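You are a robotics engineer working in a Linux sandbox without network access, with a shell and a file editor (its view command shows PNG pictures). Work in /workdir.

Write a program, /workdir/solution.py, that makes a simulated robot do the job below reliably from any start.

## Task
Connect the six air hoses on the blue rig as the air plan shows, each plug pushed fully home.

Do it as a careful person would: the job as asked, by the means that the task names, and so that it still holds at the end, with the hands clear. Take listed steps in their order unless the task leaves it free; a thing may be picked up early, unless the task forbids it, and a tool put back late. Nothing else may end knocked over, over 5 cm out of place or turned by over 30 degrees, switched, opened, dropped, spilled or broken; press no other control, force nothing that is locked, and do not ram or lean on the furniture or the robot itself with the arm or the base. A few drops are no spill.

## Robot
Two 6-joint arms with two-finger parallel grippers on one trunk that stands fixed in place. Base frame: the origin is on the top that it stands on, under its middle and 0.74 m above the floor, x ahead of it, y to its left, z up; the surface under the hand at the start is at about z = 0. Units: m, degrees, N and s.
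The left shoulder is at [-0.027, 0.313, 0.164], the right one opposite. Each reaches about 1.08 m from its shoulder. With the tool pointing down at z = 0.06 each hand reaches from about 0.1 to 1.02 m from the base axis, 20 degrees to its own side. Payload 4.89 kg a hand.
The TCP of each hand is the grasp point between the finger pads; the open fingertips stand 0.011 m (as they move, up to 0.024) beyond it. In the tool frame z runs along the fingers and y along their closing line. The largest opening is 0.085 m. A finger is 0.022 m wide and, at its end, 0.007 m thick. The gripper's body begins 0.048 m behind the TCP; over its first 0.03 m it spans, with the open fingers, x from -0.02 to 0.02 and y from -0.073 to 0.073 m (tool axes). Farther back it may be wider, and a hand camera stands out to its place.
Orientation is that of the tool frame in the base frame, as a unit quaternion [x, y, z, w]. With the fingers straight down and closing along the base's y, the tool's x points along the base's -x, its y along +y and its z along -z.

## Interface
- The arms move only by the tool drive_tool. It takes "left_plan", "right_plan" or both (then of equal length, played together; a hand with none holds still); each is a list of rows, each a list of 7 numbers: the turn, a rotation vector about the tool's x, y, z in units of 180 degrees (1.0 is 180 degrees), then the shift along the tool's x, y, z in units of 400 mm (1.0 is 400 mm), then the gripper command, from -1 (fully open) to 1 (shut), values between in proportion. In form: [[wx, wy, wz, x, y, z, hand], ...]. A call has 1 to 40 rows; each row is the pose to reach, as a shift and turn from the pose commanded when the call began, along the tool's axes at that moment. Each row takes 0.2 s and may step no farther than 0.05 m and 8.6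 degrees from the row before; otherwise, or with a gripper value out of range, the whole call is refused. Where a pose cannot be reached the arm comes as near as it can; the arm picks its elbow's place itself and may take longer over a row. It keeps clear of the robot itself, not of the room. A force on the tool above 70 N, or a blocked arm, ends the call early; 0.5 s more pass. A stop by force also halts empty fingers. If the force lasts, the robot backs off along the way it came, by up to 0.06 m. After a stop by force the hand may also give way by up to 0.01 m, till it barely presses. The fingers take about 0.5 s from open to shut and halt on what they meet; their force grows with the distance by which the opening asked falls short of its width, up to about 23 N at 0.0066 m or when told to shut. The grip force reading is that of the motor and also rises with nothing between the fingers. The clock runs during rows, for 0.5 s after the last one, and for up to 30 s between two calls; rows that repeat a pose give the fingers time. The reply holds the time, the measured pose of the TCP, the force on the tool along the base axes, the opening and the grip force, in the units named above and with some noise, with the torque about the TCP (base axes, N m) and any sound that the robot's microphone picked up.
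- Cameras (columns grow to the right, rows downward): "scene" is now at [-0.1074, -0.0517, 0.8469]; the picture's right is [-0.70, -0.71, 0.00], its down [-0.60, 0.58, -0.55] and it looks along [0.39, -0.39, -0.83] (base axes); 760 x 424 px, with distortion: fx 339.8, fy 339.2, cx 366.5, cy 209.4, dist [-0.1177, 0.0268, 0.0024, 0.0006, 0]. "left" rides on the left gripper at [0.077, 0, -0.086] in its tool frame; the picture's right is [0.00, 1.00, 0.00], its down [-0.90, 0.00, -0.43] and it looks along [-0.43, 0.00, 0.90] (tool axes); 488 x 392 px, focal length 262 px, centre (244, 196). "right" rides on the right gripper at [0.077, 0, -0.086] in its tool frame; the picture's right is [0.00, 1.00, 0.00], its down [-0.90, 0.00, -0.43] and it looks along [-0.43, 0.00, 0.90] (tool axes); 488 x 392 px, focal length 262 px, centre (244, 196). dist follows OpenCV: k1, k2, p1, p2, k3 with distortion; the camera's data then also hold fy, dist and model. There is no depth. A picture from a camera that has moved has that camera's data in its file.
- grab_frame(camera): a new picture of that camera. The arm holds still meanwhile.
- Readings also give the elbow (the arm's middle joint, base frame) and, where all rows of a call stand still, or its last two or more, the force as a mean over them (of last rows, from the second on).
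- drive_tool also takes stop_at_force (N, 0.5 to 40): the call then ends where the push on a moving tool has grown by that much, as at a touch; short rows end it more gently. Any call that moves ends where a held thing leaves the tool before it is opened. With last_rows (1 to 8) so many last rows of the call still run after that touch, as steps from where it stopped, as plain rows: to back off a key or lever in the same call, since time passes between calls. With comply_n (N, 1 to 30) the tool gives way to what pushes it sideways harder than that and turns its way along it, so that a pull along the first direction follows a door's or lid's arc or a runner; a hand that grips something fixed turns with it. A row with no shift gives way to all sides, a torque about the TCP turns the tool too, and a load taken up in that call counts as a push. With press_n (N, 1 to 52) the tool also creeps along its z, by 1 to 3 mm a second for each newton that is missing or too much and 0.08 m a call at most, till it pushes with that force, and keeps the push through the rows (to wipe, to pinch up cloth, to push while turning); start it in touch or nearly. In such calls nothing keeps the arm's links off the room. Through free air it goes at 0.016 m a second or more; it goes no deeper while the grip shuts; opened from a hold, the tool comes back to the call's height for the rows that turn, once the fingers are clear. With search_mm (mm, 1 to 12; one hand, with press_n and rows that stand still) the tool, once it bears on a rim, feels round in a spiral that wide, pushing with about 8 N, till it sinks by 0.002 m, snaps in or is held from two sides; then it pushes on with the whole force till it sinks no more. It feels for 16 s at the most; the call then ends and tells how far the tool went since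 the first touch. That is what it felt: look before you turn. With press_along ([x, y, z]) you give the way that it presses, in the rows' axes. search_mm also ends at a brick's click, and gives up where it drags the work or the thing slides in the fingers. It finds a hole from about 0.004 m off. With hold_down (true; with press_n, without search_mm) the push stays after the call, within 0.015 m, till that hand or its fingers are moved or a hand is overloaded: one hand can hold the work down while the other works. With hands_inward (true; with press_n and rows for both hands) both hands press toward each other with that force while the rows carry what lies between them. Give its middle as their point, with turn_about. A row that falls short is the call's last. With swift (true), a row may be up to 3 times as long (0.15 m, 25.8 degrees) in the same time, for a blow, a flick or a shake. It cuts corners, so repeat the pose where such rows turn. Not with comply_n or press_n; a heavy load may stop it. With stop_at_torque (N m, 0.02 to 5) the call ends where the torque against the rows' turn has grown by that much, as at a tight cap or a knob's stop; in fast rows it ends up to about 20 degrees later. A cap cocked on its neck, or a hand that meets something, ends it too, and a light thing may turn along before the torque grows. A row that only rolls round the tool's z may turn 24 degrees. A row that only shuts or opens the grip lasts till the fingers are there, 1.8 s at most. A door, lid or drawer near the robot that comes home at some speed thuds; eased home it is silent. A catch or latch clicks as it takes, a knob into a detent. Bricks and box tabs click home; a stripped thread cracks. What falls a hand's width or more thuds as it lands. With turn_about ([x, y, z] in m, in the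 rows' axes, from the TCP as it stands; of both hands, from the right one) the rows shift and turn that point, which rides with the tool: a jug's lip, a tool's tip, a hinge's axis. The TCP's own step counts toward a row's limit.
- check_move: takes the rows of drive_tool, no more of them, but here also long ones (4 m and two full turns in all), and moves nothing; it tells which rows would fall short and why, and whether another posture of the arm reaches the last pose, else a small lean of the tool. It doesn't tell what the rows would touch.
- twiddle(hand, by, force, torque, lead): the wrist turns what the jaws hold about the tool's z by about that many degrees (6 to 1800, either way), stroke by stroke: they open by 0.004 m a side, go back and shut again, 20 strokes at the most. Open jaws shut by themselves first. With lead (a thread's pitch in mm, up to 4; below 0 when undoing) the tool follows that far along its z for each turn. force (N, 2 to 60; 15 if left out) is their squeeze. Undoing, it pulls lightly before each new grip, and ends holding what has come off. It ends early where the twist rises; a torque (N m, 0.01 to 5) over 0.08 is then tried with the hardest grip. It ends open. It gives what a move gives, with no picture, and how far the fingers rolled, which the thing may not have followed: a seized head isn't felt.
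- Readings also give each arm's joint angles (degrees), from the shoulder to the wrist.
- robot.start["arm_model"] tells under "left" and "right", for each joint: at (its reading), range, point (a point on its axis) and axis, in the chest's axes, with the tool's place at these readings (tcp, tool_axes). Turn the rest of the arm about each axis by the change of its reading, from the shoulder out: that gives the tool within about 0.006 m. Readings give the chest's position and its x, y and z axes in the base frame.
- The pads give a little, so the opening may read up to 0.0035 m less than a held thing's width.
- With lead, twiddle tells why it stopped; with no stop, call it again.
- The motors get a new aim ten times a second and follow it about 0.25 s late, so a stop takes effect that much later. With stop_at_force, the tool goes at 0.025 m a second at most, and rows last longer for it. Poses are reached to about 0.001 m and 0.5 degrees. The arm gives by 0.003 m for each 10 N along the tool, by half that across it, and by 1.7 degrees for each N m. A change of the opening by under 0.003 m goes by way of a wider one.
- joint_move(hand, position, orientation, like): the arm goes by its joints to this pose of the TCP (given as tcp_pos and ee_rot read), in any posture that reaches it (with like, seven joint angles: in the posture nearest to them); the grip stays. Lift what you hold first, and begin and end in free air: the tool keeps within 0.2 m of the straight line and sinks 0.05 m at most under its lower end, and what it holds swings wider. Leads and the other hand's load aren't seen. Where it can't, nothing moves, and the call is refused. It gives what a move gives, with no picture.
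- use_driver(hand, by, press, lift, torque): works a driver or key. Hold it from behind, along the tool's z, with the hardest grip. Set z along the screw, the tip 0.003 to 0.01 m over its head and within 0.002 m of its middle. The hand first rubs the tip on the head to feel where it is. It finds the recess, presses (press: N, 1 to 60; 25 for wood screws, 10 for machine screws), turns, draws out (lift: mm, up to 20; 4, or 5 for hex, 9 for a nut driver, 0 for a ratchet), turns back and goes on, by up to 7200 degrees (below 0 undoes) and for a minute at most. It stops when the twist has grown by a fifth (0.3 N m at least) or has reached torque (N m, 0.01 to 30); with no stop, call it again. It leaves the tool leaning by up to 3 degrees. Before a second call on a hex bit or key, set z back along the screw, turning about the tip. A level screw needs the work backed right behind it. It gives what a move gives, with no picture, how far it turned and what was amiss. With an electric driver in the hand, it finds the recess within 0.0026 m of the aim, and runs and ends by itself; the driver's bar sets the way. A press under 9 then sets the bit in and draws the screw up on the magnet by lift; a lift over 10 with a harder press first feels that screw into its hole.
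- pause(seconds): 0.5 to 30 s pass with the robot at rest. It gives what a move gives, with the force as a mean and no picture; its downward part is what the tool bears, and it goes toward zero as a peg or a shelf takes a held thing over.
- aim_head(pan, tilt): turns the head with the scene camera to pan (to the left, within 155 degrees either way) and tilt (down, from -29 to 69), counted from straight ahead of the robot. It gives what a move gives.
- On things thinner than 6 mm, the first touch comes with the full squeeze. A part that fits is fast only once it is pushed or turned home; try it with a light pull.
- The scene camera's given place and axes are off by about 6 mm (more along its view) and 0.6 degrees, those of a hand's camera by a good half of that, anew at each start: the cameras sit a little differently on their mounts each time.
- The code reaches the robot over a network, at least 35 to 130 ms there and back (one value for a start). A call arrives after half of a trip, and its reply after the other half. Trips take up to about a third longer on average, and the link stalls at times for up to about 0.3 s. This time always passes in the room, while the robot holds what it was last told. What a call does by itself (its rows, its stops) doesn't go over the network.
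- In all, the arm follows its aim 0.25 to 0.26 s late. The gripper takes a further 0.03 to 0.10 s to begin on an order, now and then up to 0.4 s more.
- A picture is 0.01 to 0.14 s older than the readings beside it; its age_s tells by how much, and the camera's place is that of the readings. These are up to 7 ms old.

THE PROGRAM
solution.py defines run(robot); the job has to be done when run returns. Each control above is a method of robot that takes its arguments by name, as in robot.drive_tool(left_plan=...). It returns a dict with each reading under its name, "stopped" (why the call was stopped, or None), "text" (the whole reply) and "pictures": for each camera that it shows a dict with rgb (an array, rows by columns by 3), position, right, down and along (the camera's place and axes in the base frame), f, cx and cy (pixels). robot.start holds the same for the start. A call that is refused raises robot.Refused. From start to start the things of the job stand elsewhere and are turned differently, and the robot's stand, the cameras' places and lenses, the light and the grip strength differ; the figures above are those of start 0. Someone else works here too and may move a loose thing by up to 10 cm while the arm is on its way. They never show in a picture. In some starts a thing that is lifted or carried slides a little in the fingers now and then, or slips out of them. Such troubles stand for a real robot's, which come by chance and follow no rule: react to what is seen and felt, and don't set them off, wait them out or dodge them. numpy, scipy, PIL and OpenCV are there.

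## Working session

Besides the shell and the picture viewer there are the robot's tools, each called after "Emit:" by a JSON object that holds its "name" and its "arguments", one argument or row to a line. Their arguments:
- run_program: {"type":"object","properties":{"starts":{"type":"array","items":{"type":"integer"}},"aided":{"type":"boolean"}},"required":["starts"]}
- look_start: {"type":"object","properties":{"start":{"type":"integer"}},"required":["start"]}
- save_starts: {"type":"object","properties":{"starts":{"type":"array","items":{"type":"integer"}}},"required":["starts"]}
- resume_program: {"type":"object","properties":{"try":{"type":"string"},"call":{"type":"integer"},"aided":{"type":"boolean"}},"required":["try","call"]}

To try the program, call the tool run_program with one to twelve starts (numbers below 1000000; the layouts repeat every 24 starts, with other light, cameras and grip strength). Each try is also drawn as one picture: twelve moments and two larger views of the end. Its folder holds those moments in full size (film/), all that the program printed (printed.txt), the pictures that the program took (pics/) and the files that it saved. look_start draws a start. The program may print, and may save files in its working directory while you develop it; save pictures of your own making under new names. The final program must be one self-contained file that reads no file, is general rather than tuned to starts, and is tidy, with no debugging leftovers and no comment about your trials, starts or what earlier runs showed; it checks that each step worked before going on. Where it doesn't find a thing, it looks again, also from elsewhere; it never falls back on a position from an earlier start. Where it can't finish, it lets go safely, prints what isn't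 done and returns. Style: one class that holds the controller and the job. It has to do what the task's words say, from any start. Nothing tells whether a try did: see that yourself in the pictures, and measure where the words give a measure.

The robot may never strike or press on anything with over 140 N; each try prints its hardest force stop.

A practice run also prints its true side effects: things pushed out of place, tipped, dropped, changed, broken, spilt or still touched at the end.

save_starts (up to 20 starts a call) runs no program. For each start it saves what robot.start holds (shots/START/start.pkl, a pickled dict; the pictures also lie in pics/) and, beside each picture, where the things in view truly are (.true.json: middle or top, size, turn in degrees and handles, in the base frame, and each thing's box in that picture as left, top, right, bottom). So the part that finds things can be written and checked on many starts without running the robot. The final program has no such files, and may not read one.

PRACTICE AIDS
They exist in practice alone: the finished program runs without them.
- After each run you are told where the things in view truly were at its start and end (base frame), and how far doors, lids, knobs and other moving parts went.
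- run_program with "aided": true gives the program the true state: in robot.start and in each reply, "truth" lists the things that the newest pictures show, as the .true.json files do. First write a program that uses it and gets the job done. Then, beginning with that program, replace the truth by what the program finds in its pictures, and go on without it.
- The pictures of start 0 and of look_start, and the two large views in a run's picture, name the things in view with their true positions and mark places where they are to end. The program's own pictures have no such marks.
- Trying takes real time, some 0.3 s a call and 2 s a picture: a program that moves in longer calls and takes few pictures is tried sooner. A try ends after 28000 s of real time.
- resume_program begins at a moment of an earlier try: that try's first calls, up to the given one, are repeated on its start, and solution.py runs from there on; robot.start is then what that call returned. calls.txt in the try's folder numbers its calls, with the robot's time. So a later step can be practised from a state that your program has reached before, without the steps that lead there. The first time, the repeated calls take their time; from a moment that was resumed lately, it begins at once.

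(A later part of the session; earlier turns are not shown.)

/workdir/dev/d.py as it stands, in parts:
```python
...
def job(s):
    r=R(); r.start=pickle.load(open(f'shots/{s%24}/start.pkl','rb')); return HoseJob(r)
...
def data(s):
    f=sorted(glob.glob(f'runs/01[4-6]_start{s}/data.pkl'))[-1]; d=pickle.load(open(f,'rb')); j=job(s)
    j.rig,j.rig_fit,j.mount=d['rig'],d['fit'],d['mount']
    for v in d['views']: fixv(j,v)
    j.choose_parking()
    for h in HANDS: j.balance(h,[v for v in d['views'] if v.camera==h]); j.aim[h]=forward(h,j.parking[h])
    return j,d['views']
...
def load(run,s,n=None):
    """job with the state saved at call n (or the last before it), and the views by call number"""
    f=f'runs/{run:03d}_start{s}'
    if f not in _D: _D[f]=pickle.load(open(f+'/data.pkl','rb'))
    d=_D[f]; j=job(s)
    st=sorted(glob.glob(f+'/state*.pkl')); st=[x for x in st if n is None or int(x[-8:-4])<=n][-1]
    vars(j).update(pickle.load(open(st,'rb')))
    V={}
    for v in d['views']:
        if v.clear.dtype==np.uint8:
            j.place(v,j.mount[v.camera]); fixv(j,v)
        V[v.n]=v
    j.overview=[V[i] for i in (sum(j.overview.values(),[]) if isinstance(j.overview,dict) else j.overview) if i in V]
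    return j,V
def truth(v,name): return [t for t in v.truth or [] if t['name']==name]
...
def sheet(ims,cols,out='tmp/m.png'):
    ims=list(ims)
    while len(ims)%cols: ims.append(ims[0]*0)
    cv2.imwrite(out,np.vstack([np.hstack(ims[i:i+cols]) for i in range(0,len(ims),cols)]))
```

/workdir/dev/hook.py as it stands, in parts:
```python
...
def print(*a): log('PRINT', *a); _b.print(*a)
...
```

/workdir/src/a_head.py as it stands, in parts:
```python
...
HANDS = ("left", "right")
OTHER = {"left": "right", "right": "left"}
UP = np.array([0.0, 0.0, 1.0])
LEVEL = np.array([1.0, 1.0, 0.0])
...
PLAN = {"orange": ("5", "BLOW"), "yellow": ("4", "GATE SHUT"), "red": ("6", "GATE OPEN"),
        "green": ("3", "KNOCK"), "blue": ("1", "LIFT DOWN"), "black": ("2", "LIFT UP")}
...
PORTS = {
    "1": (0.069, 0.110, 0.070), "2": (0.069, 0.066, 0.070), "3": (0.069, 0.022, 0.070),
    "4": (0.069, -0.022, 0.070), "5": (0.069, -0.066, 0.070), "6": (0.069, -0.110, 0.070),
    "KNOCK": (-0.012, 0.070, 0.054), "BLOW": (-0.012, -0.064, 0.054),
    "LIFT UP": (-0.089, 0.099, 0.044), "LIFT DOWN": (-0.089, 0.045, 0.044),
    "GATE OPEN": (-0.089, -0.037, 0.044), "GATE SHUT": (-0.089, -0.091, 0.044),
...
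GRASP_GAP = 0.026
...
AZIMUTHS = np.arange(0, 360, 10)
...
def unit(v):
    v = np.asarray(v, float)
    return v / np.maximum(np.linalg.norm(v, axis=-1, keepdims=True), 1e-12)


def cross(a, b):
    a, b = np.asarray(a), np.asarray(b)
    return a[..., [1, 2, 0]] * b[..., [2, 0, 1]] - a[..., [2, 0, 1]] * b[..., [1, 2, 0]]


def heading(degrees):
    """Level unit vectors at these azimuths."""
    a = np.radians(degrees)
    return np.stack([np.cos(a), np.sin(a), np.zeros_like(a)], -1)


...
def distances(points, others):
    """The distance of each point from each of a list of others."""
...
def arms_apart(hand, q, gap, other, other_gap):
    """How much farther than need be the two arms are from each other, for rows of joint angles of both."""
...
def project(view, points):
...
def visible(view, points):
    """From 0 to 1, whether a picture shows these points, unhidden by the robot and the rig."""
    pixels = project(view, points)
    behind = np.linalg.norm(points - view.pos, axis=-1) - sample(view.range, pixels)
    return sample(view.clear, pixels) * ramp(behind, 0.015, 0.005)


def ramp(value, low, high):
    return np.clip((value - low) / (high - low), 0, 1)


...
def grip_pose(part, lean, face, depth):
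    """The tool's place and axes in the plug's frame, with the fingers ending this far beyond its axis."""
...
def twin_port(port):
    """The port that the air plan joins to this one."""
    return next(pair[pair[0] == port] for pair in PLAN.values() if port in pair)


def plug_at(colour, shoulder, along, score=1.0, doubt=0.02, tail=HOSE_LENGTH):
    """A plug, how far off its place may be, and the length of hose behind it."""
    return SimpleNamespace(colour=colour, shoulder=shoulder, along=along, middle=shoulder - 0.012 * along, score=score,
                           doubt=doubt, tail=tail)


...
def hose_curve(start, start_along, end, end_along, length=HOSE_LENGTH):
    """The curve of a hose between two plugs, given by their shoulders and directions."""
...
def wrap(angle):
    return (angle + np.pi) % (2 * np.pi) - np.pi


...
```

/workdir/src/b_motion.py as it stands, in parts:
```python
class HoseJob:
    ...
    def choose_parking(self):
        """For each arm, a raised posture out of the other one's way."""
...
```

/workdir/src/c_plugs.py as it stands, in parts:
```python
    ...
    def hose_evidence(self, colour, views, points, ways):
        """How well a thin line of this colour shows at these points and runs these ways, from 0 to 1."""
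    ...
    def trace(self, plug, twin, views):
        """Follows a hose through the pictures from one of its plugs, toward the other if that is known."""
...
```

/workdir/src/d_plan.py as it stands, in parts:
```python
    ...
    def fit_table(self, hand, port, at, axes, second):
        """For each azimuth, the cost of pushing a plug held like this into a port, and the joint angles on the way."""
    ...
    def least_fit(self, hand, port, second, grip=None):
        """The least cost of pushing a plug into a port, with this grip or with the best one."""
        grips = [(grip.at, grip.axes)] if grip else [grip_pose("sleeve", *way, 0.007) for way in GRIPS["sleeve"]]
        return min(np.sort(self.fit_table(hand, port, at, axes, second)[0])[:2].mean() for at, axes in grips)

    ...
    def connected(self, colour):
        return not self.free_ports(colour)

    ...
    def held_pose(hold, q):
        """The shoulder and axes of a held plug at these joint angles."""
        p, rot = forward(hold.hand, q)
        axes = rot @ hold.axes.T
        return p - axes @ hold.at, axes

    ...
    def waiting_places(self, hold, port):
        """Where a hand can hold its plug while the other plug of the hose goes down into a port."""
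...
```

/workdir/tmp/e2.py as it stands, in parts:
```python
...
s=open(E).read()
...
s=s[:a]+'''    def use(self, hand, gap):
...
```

```bash
cd /workdir && cat > dev/v2.py <<'E'
exec(open('dev/d.py').read())
RIGS=[(0.354,-0.56),(0.354,-0.46),(0.354,-0.36),(0.304,-0.01),(0.214,0.0)]
order=sys.argv[1].split(',') if sys.argv[1:] else list(PLAN)
def hold(h,c,part,g):
    at,axes=grip_pose(part,*g,0.007); return SimpleNamespace(hand=h,at=at,axes=axes,plug=plug_at(c,UP,UP),part=part)
def pair(j,c,A,port,helper):
    q,w=j.waiting_places(helper,port)
    if not len(q): return 9,''
    keep=np.argsort(w)[:400]; q,w=q[keep],w[keep]
    sh=j.held_pose(helper,q)[0]; bear=unit((sh-j.port(port))*LEVEL); best=(9,'')
    for g in [(25,1),(40,1),(48,1),(62,1),(40,-1),(20,-1)]:
        costs,way=j.fit_table(A,port,*grip_pose('sleeve',*g,0.007),False)
        for k in np.argsort(costs)[:12]:
            if costs[k]>best[0]: break
            apart=arms_apart(A,way[k,[0,3,5],None],GRASP_GAP,q,GRASP_GAP).min(0)
            t=costs[k]+w+ramp(apart,0.05,0)+ramp(bear@heading(AZIMUTHS[k]),0.1,0.9)+99*(apart<0.003)
            if t.min()<best[0]: best=(t.min(),'%d%s@%d'%(g[0],'+' if g[1]>0 else '-',AZIMUTHS[k]))
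    return best
for rig in RIGS:
    j=job(0); j.rig=np.array([*rig,0.]); j.choose_parking(); print('rig',rig)
    for c in order:
        out=[]
        for A in HANDS:
            B=OTHER[A]
            for port in PLAN[c]:
                if j.least_fit(A,port,False)>3: continue
                a=min(pair(j,c,A,port,hold(B,c,'stem',g)) for g in [(0,1),(20,-1)]); s2=j.least_fit(A,twin_port(port),True)
                b=min((pair(j,c,A,port,hold(B,c,'sleeve',g))[0]+min(9,j.least_fit(B,twin_port(port),True,hold(B,c,'sleeve',g))),g) for g in [(48,1),(40,-1),(25,1)])
                out.append('%s>%s %s same %.1f+%.1f mixed %.1f'%(A[0],port,a[1],a[0],min(s2,9),b[0]))
        print('  %-6s'%c,' | '.join(out),flush=True)
        for p in PLAN[c]: j.seated[p]=c
        j.hoses[c]=hose_curve(j.port(PLAN[c][0]),-UP,j.port(PLAN[c][1]),-UP)
E
time python3 dev/v2.py
```

```text
rig (0.354, -0.56)
  orange r>5 48+@200 same 0.0+0.0 mixed 9.0 | r>BLOW 48+@200 same 0.0+0.0 mixed 9.0
  yellow r>4 62+@140 same 0.2+0.0 mixed 9.2 | r>GATE SHUT 48+@200 same 0.0+0.0 mixed 9.0
  red    r>6 48+@240 same 0.0+0.2 mixed 9.0 | r>GATE OPEN 62+@210 same 0.5+0.0 mixed 9.5
  green  l>3 48+@100 same 0.0+0.3 mixed 0.1 | l>KNOCK 40+@50 same 0.2+0.3 mixed 0.3 | r>3 62+@130 same 0.3+0.1 mixed 0.8 | r>KNOCK 62+@0 same 0.0+0.2 mixed 0.3
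  blue   l>1 48+@70 same 0.0+9.0 mixed 0.8 | r>1 62+@130 same 0.1+0.5 mixed 9.0 | r>LIFT DOWN 62+@260 same 0.3+0.0 mixed 0.4
  black  l>2 40+@90 same 0.6+9.0 mixed 0.7 | r>2 62+@290 same 0.8+0.2 mixed 9.8 | r>LIFT UP 25+@80 same 0.2+0.8 mixed 1.5
rig (0.354, -0.46)
  orange l>5 48+@100 same 0.0+0.1 mixed 0.0 | l>BLOW 48+@60 same 0.1+0.1 mixed 0.2 | r>5 48+@240 same 0.0+0.0 mixed 0.1 | r>BLOW 48+@250 same 0.0+0.0 mixed 0.1
  yellow l>4 48+@110 same 0.0+9.0 mixed 0.0 | r>4 62+@130 same 0.2+0.0 mixed 9.3 | r>GATE SHUT 40-@300 same 0.0+0.0 mixed 0.2
  red    l>6 40+@100 same 2.4+9.0 mixed 2.5 | r>6 48+@240 same 0.0+0.1 mixed 9.0 | r>GATE OPEN 40-@280 same 0.9+0.0 mixed 3.7
  green  l>3 48+@110 same 0.0+0.0 mixed 0.0 | l>KNOCK 48+@60 same 0.0+0.2 mixed 0.2 | r>3 62+@130 same 0.1+0.0 mixed 0.2 | r>KNOCK 48+@100 same 0.0+0.2 mixed 0.3
  blue   l>1 48+@70 same 0.0+0.6 mixed 0.3 | l>LIFT DOWN 40+@70 same 0.3+0.0 mixed 0.4 | r>1 48+@130 same 0.0+0.2 mixed 0.6 | r>LIFT DOWN 25+@100 same 0.3+0.0 mixed 0.3
  black  l>2 40+@90 same 0.6+0.0 mixed 0.7 | l>LIFT UP 48+@80 same 0.0+0.8 mixed 0.9 | r>2 62+@290 same 0.8+0.1 mixed 0.8 | r>LIFT UP 48+@100 same 0.0+0.8 mixed 1.0
rig (0.354, -0.36)
  orange l>5 48+@110 same 0.0+0.1 mixed 0.0 | l>BLOW 48+@60 same 0.0+0.1 mixed 0.1 | r>5 48+@120 same 0.0+0.0 mixed 0.1 | r>BLOW 48+@260 same 0.0+0.0 mixed 0.1
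  yellow l>4 48+@120 same 0.0+9.0 mixed 0.2 | r>4 48+@120 same 0.0+0.2 mixed 9.0 | r>GATE SHUT 40-@300 same 0.0+0.0 mixed 0.2
  red    l>6 62+@70 same 1.3+9.0 mixed 1.5 | r>6 48+@280 same 0.0+0.1 mixed 9.0 | r>GATE OPEN 40+@80 same 0.3+0.0 mixed 2.8
  green  l>3 48+@110 same 0.0+0.0 mixed 0.0 | l>KNOCK 48+@70 same 0.0+0.2 mixed 0.2 | r>3 48+@130 same 0.0+0.0 mixed 0.0 | r>KNOCK 48+@120 same 0.0+0.2 mixed 0.2
  blue   l>1 48+@70 same 0.0+0.1 mixed 0.2 | l>LIFT DOWN 48+@110 same 0.0+0.0 mixed 0.1 | r>1 48+@70 same 0.0+0.2 mixed 0.2 | r>LIFT DOWN 25+@110 same 0.1+0.0 mixed 0.1
  black  l>2 40+@90 same 0.6+0.0 mixed 0.7 | l>LIFT UP 48+@60 same 0.0+0.8 mixed 0.9 | r>2 62+@70 same 0.7+0.1 mixed 0.8 | r>LIFT UP 40+@110 same 0.0+0.8 mixed 0.9
Still running in the background as job /tmp/bash_jobs.1000/9e413db89dd8 (pid 6639).
```

```bash
cd /workdir && kill -- -$(cat /tmp/bash_jobs.1000/9e413db89dd8/pid) 2>/dev/null; tail -14 /tmp/bash_jobs.1000/9e413db89dd8/stdout; cat > tmp/a.py <<'E'
exec(open('dev/d.py').read())
j,V=load(31,8,330)
ns=[n for n in V if 326<=n<=346]
P=np.array([j.port(n)+0.08*UP for n in PORTS])
print([(n,V[n].camera,visible(V[n],P).mean().round(2),(V[n].pos-j.rig).round(2)) for n in ns])
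vs=sorted([V[n] for n in ns],key=lambda v:-visible(v,P).mean())[:3]
ims=[cv2.resize(v.rgb[...,::-1],None,fx=1.3,fy=1.3) for v in vs]
for c in PLAN:
    if not j.connected(c): continue
    a,b=[plug_at(c,j.port(n),-UP) for n in PLAN[c]]; t=time.time()
    L=j.trace(a,b,vs); ev=j.hose_evidence(c,vs,L,unit(np.gradient(L,axis=0)))
    N=hose_curve(a.shoulder,-UP,b.shoulder,-UP)
    print(c,'%.1fs'%(time.time()-t),'ev',ev.mean().round(2),'box',((L.min(0)+L.max(0))/2).round(3),L[:,2].max().round(3),'dev',distances(L,N).min(-1).max().round(3),[ (t['centre'],t['size']) for t in truth(vs[0],c+' air hose')])
    for v,im in zip(vs,ims):
        for q in project(v,L)*1.3: cv2.circle(im,tuple(np.round(q).astype(int).tolist()),1,(255,0,255),-1)
sheet(ims,3)
E
python3 tmp/a.py
```

```text
  blue   l>1 48+@70 same 0.0+0.6 mixed 0.3 | l>LIFT DOWN 40+@70 same 0.3+0.0 mixed 0.4 | r>1 48+@130 same 0.0+0.2 mixed 0.6 | r>LIFT DOWN 25+@100 same 0.3+0.0 mixed 0.3
  black  l>2 40+@90 same 0.6+0.0 mixed 0.7 | l>LIFT UP 48+@80 same 0.0+0.8 mixed 0.9 | r>2 62+@290 same 0.8+0.1 mixed 0.8 | r>LIFT UP 48+@100 same 0.0+0.8 mixed 1.0
rig (0.354, -0.36)
  orange l>5 48+@110 same 0.0+0.1 mixed 0.0 | l>BLOW 48+@60 same 0.0+0.1 mixed 0.1 | r>5 48+@120 same 0.0+0.0 mixed 0.1 | r>BLOW 48+@260 same 0.0+0.0 mixed 0.1
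  yellow l>4 48+@120 same 0.0+9.0 mixed 0.2 | r>4 48+@120 same 0.0+0.2 mixed 9.0 | r>GATE SHUT 40-@300 same 0.0+0.0 mixed 0.2
  red    l>6 62+@70 same 1.3+9.0 mixed 1.5 | r>6 48+@280 same 0.0+0.1 mixed 9.0 | r>GATE OPEN 40+@80 same 0.3+0.0 mixed 2.8
  green  l>3 48+@110 same 0.0+0.0 mixed 0.0 | l>KNOCK 48+@70 same 0.0+0.2 mixed 0.2 | r>3 48+@130 same 0.0+0.0 mixed 0.0 | r>KNOCK 48+@120 same 0.0+0.2 mixed 0.2
  blue   l>1 48+@70 same 0.0+0.1 mixed 0.2 | l>LIFT DOWN 48+@110 same 0.0+0.0 mixed 0.1 | r>1 48+@70 same 0.0+0.2 mixed 0.2 | r>LIFT DOWN 25+@110 same 0.1+0.0 mixed 0.1
  black  l>2 40+@90 same 0.6+0.0 mixed 0.7 | l>LIFT UP 48+@60 same 0.0+0.8 mixed 0.9 | r>2 62+@70 same 0.7+0.1 mixed 0.8 | r>LIFT UP 40+@110 same 0.0+0.8 mixed 0.9
rig (0.304, -0.01)
  orange l>5 48+@70 same 0.0+0.0 mixed 0.0 | l>BLOW 48+@70 same 0.0+0.0 mixed 0.1 | r>5 48+@150 same 0.0+0.0 mixed 0.0 | r>BLOW 48+@130 same 0.0+0.0 mixed 0.1
  yellow l>4 48+@70 same 0.0+0.2 mixed 0.2 | l>GATE SHUT 48+@90 same 0.0+0.0 mixed 0.1 | r>4 48+@150 same 0.0+0.2 mixed 0.2 | r>GATE SHUT 48+@320 same 0.0+0.0 mixed 0.0
  red    l>6 62+@210 same 0.0+0.0 mixed 0.3 | l>GATE OPEN 48+@60 same 0.0+0.1 mixed 0.2 | r>6 62+@300 same 0.0+0.0 mixed 0.2 | r>GATE OPEN 40-@50 same 0.0+0.0 mixed 0.2
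  green  l>3 48+@70 same 0.0+0.0 mixed 0.1 | l>KNOCK 48+@70 same 0.0+0.2 mixed 0.2 | r>3 48+@80 same 0.0+0.0 mixed 0.1 | r>KNOCK 48+@220 same 0.0+0.2 mixed 0.2
[(326, 'right', np.float64(0.17), array([ 0.01, -0.31,  0.39])), (328, 'right', np.float64(0.08), array([-0.16, -0.1 ,  0.36])), (330, 'right', np.float64(0.0), array([ 0.06, -0.29,  0.36])), (332, 'right', np.float64(0.0), array([-0.14, -0.28,  0.38])), (335, 'left', np.float64(0.17), array([-0.01,  0.3 ,  0.39])), (337, 'left', np.float64(0.0), array([-0.26,  0.17,  0.39])), (339, 'left', np.float64(0.0), array([-0.03,  0.33,  0.36])), (341, 'left', np.float64(0.0), array([-0.45,  0.36,  0.37])), (344, 'left', np.float64(1.0), array([-0.03, -0.01,  0.42])), (346, 'left', np.float64(1.0), array([0.18, 0.  , 0.37]))]Traceback (most recent call last):
  File "/workdir/tmp/a.py", line 13, in <module>
    print(c,'%.1fs'%(time.time()-t),'ev',ev.mean().round(2),'box',((L.min(0)+L.max(0))/2).round(3),L[:,2].max().round(3),'dev',distances(L,N).min(-1).max().round(3),[ (t['centre'],t['size']) for t in truth(vs[0],c+' air hose')])
                                                                                                                                                                                    ~^^^^^^^^
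KeyError: 'size'
```

View /workdir/tmp/m.png

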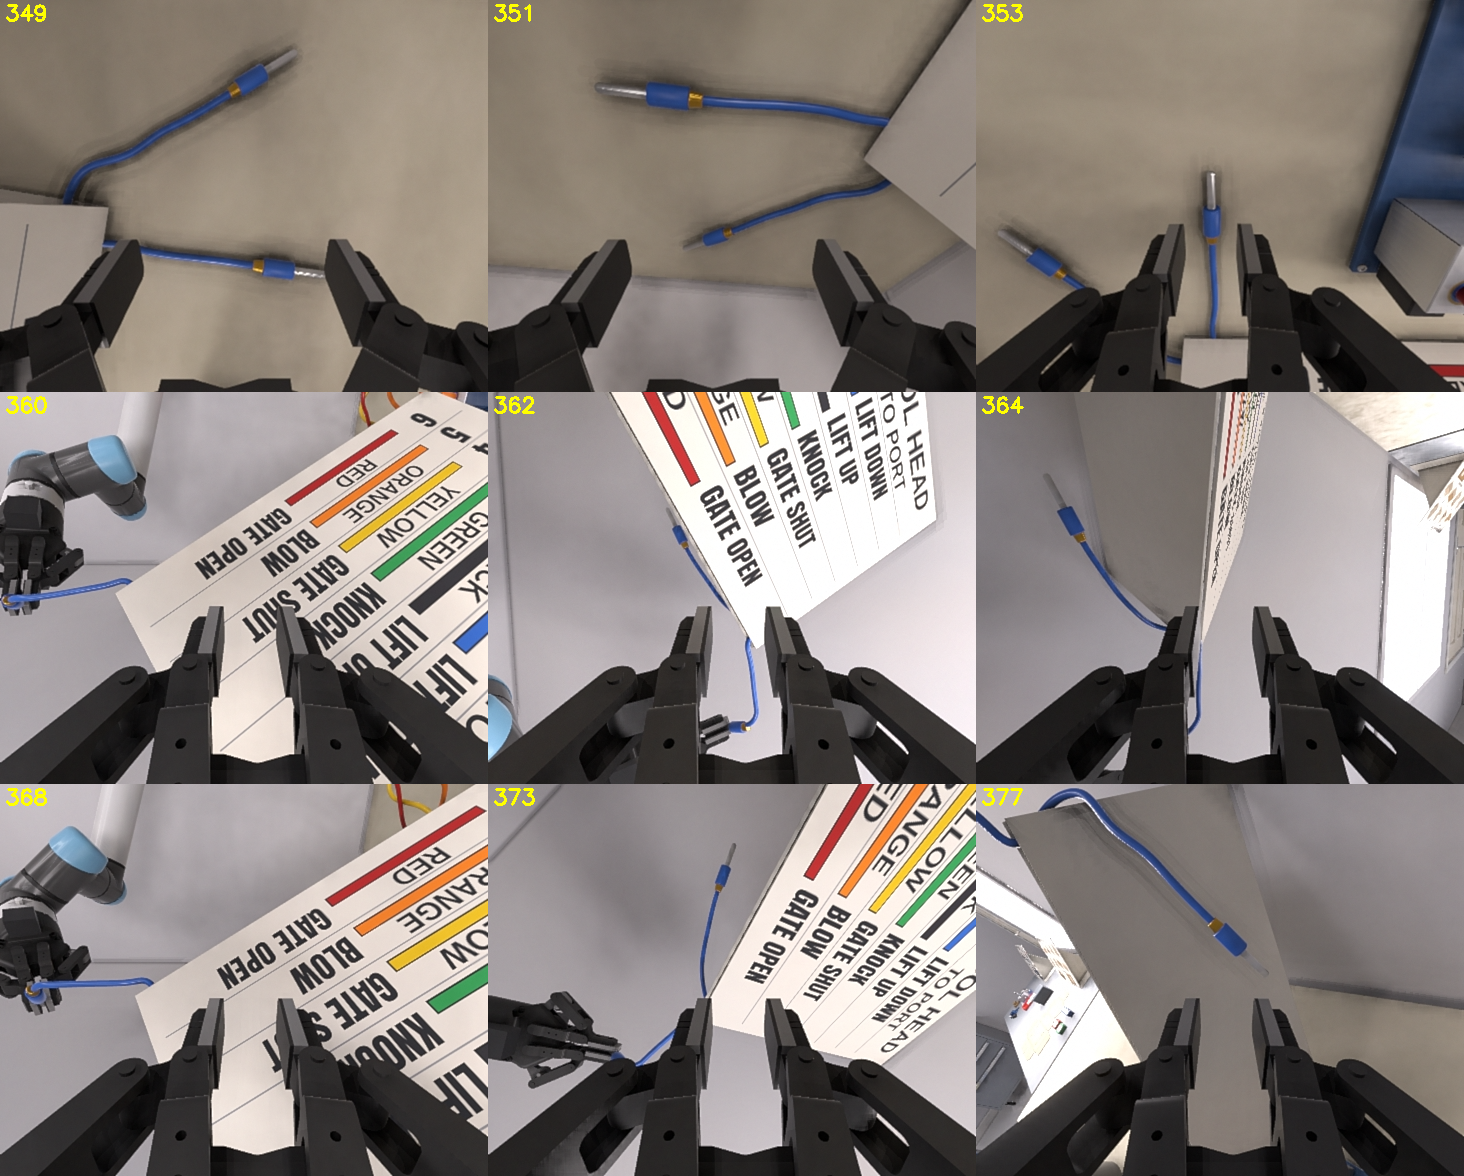

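```bash
cd /workdir && sed -i "s/(t\['centre'\],t\['size'\])/t['centre']/; s/sheet(ims,3)/sheet(ims[:2],2)/; s/1\.3/1.6/g" tmp/a.py && python3 tmp/a.py | tail -6; python3 - <<'E'
import json,glob
for s in range(24):
    for f in sorted(glob.glob(f'/workdir/shots/{s}/pics/*scene.true.json')):
        d=json.load(open(f)); d=d if isinstance(d,list) else d.get('things',d)
        for t in d:
            if 'plan' in t['name']: print(s,{k:v for k,v in t.items() if k not in('name','box')})
E
```

```text
[(326, 'right', np.float64(0.17), array([ 0.01, -0.31,  0.39])), (328, 'right', np.float64(0.08), array([-0.16, -0.1 ,  0.36])), (330, 'right', np.float64(0.0), array([ 0.06, -0.29,  0.36])), (332, 'right', np.float64(0.0), array([-0.14, -0.28,  0.38])), (335, 'left', np.float64(0.17), array([-0.01,  0.3 ,  0.39])), (337, 'left', np.float64(0.0), array([-0.26,  0.17,  0.39])), (339, 'left', np.float64(0.0), array([-0.03,  0.33,  0.36])), (341, 'left', np.float64(0.0), array([-0.45,  0.36,  0.37])), (344, 'left', np.float64(1.0), array([-0.03, -0.01,  0.42])), (346, 'left', np.float64(1.0), array([0.18, 0.  , 0.37]))]
orange 1.3s ev 0.77 box [ 0.334 -0.042  0.187] 0.272 dev 0.071 [[0.313, -0.038, 0.149]]
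yellow 1.2s ev 0.89 box [ 0.294 -0.078  0.134] 0.183 dev 0.058 [[0.295, -0.087, 0.148]]
red 1.1s ev 0.93 box [ 0.295 -0.084  0.147] 0.209 dev 0.019 [[0.29, -0.078, 0.155]]
green 1.1s ev 0.73 box [0.321 0.043 0.117] 0.192 dev 0.053 [[0.323, 0.045, 0.162]]
black 1.3s ev 0.82 box [0.296 0.11  0.116] 0.148 dev 0.112 [[0.306, 0.116, 0.127]]
12 {'centre': [0.448, 0.059, 0.133], 'size': [0.42, 0.193, 0.265], 'yaw': -89.0, 'tilt': 0, 'foot_top_z': [0.0, 0.266]}
16 {'centre': [0.536, -0.028, 0.133], 'size': [0.42, 0.193, 0.265], 'yaw': -90.0, 'tilt': 0, 'foot_top_z': [0.0, 0.265]}
23 {'centre': [0.496, -0.17, 0.133], 'size': [0.42, 0.193, 0.265], 'yaw': -85.0, 'tilt': 0, 'foot_top_z': [0.0, 0.265]}
```

View /workdir/tmp/m.png

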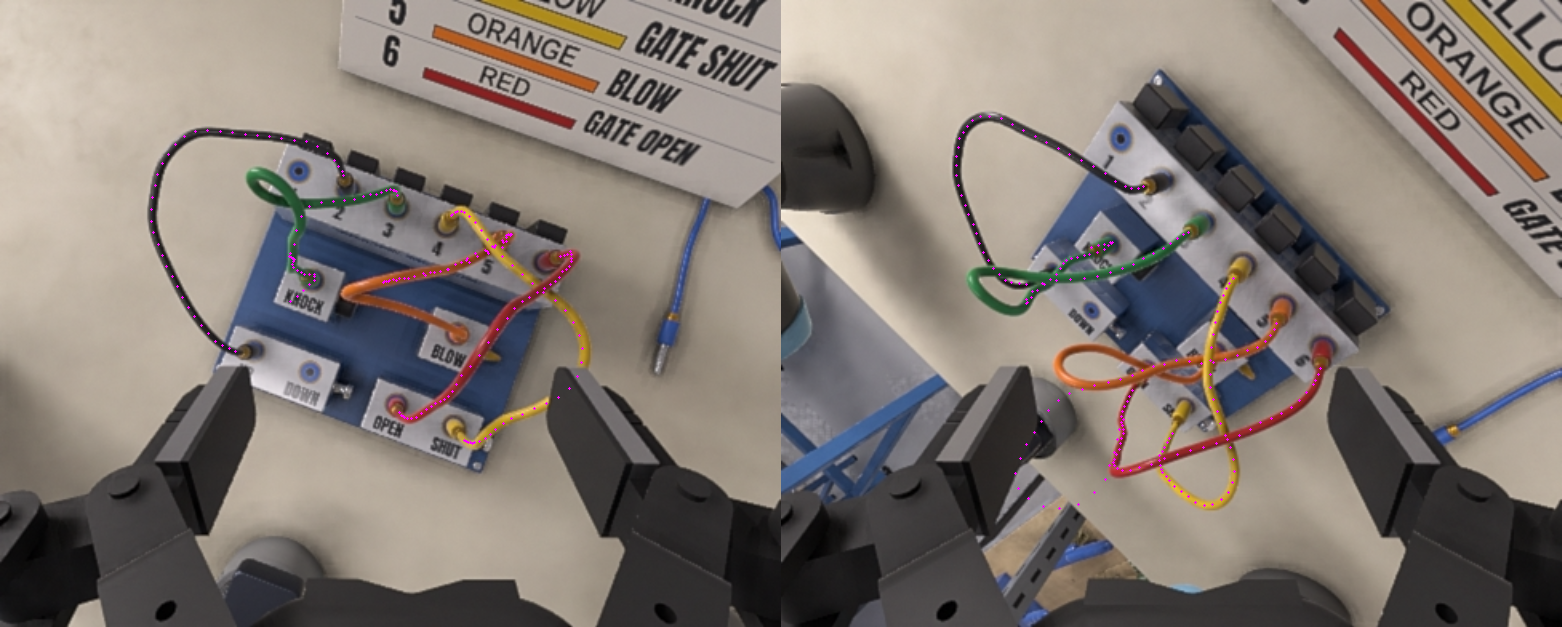

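```bash
cd /workdir && cat > dev/v3.py <<'E'
exec(open('dev/d.py').read())
run=int(sys.argv[1])
for f in sorted(glob.glob(f'runs/{run:03d}_start*')):
    s=int(f.split('start')[1]); S=[(int(x[-8:-4]),pickle.load(open(x,'rb'))) for x in sorted(glob.glob(f+'/state*.pkl'))]
    views=pickle.load(open(f+'/data.pkl','rb'))['views']; rig=S[0][1]['rig']
    mark={}; res={}; prev=None; lying={}
    for n,d in S:
        if prev:
            for port in d['seated']:
                if port not in prev['seated']:
                    h=prev['fitter']; c=d['seated'][port]
                    if h in mark:
                        u=d['aim'][h][1]@mark[h]; ch=np.subtract(PORTS[twin_port(port)],PORTS[port])
                        a=np.degrees(wrap(np.arctan2(u[1],u[0])-np.arctan2(ch[1],ch[0]))); res.setdefault(c,{})['u']=(port,round(a),round(np.degrees(np.arctan2(u[1],u[0]))))
                    res.setdefault(c,{}).update(tw=round(np.degrees(d['twist'])),n=n)
            new=[h for h in d['held'] if h not in prev['held']]; gone=[h for h in prev['held'] if h not in d['held']]
            for h in new:
                o=d['held'][h]; c=o.plug.colour
                if not prev['held'] and c in prev['lying'] and len(prev['lying'][c].plugs)>1:
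                    tw=max(prev['lying'][c].plugs,key=lambda p:np.linalg.norm(p.middle-o.plug.middle)); u=tw.middle-o.plug.middle; u=unit(u-o.plug.along*(u@o.plug.along)); mark={h:d['aim'][h][1].T@u}
                elif gone and gone[0] in mark:
                    mark[h]=d['aim'][h][1].T@d['aim'][gone[0]][1]@mark[gone[0]]
            for h in gone: mark.pop(h,None)
        prev=d
    for c,r in res.items():
        if not all(p in prev['seated'] for p in PLAN[c]): continue
        a,b=[rig+PORTS[p] for p in PLAN[c]]; side=unit(cross(UP,a-b))
        T=[np.array(t['centre']) for v in views if v.n>r['n'] for t in truth(v,c+' air hose')]
        print(s,c,r,'lean',[(round(2000*(t-(a+b)/2)@side),round(t[2]*1000)) for t in T[:1]+T[-1:]])
E
python3 dev/v3.py 31; python3 - <<'E'
import pickle
from types import SimpleNamespace
d=pickle.load(open('/workdir/runs/031_start8/data.pkl','rb'))
v=[v for v in d['views'] if v.n==344][0]
for t in v.truth[:4]: print(t)
E
```

```text
14 orange {'u': ('5', 1, 180), 'tw': 24, 'n': 89} lean [(17, 168), (15, 168)]
14 yellow {'u': ('GATE SHUT', 7, 31), 'tw': -1, 'n': 138} lean [(0, 156), (-3, 153)]
14 red {'u': ('6', -15, 140), 'tw': 86, 'n': 186} lean [(17, 156), (17, 156)]
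14 green {'u': ('KNOCK', 40, 10), 'tw': 84, 'n': 242} lean []
2 orange {'u': ('5', -35, 144), 'tw': 77, 'n': 89} lean [(-42, 159), (-71, 151)]
2 yellow {'tw': -26, 'n': 179} lean [(-31, 135), (-31, 135)]
6 yellow {'u': ('GATE SHUT', -173, -150), 'tw': -11, 'n': 91} lean [(-58, 139), (-57, 138)]
6 red {'u': ('6', 35, -170), 'tw': 132, 'n': 139} lean [(68, 136), (68, 136)]
6 green {'tw': -64, 'n': 211} lean [(-74, 144), (-74, 144)]
8 black {'tw': 24, 'n': 98, 'u': ('2', -49, 119)} lean [(74, 140), (92, 101)]
8 orange {'u': ('5', -10, 169), 'tw': -18, 'n': 151} lean [(67, 152), (73, 149)]
8 yellow {'tw': -6, 'n': 203, 'u': ('GATE SHUT', 109, 132)} lean [(-38, 148), (-38, 148)]
8 red {'tw': 27, 'n': 258, 'u': ('GATE OPEN', -7, -32)} lean [(6, 155), (6, 155)]
8 green {'u': ('3', -162, -13), 'tw': -48, 'n': 310} lean [(6, 162), (1, 162)]
{'name': 'blue air hose', 'centre': [0.475, -0.313, 0.006], 'corners': [[0.385, -0.274, 0.007], [0.428, -0.405, 0.007], [0.533, -0.319, 0.011], [0.521, -0.272, 0.009]], 'top_z': 0.012}
{'name': 'blue hose plug', 'centre': [0.356, -0.275, 0.007], 'size': [0.014, 0.014, 0.062], 'yaw': -88.0, 'tilt': 90, 'foot_top_z': [0.0, 0.014]}
{'name': 'blue hose plug', 'centre': [0.406, -0.424, 0.007], 'size': [0.014, 0.014, 0.062], 'yaw': -48.0, 'tilt': 90, 'foot_top_z': [-0.001, 0.015]}
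{'name': 'black air hose', 'centre': [0.306, 0.116, 0.127], 'corners': [[0.215, 0.089, 0.074], [0.373, 0.056, 0.1], [0.352, 0.146, 0.146], [0.279, 0.156, 0.131]], 'top_z': 0.146}
```

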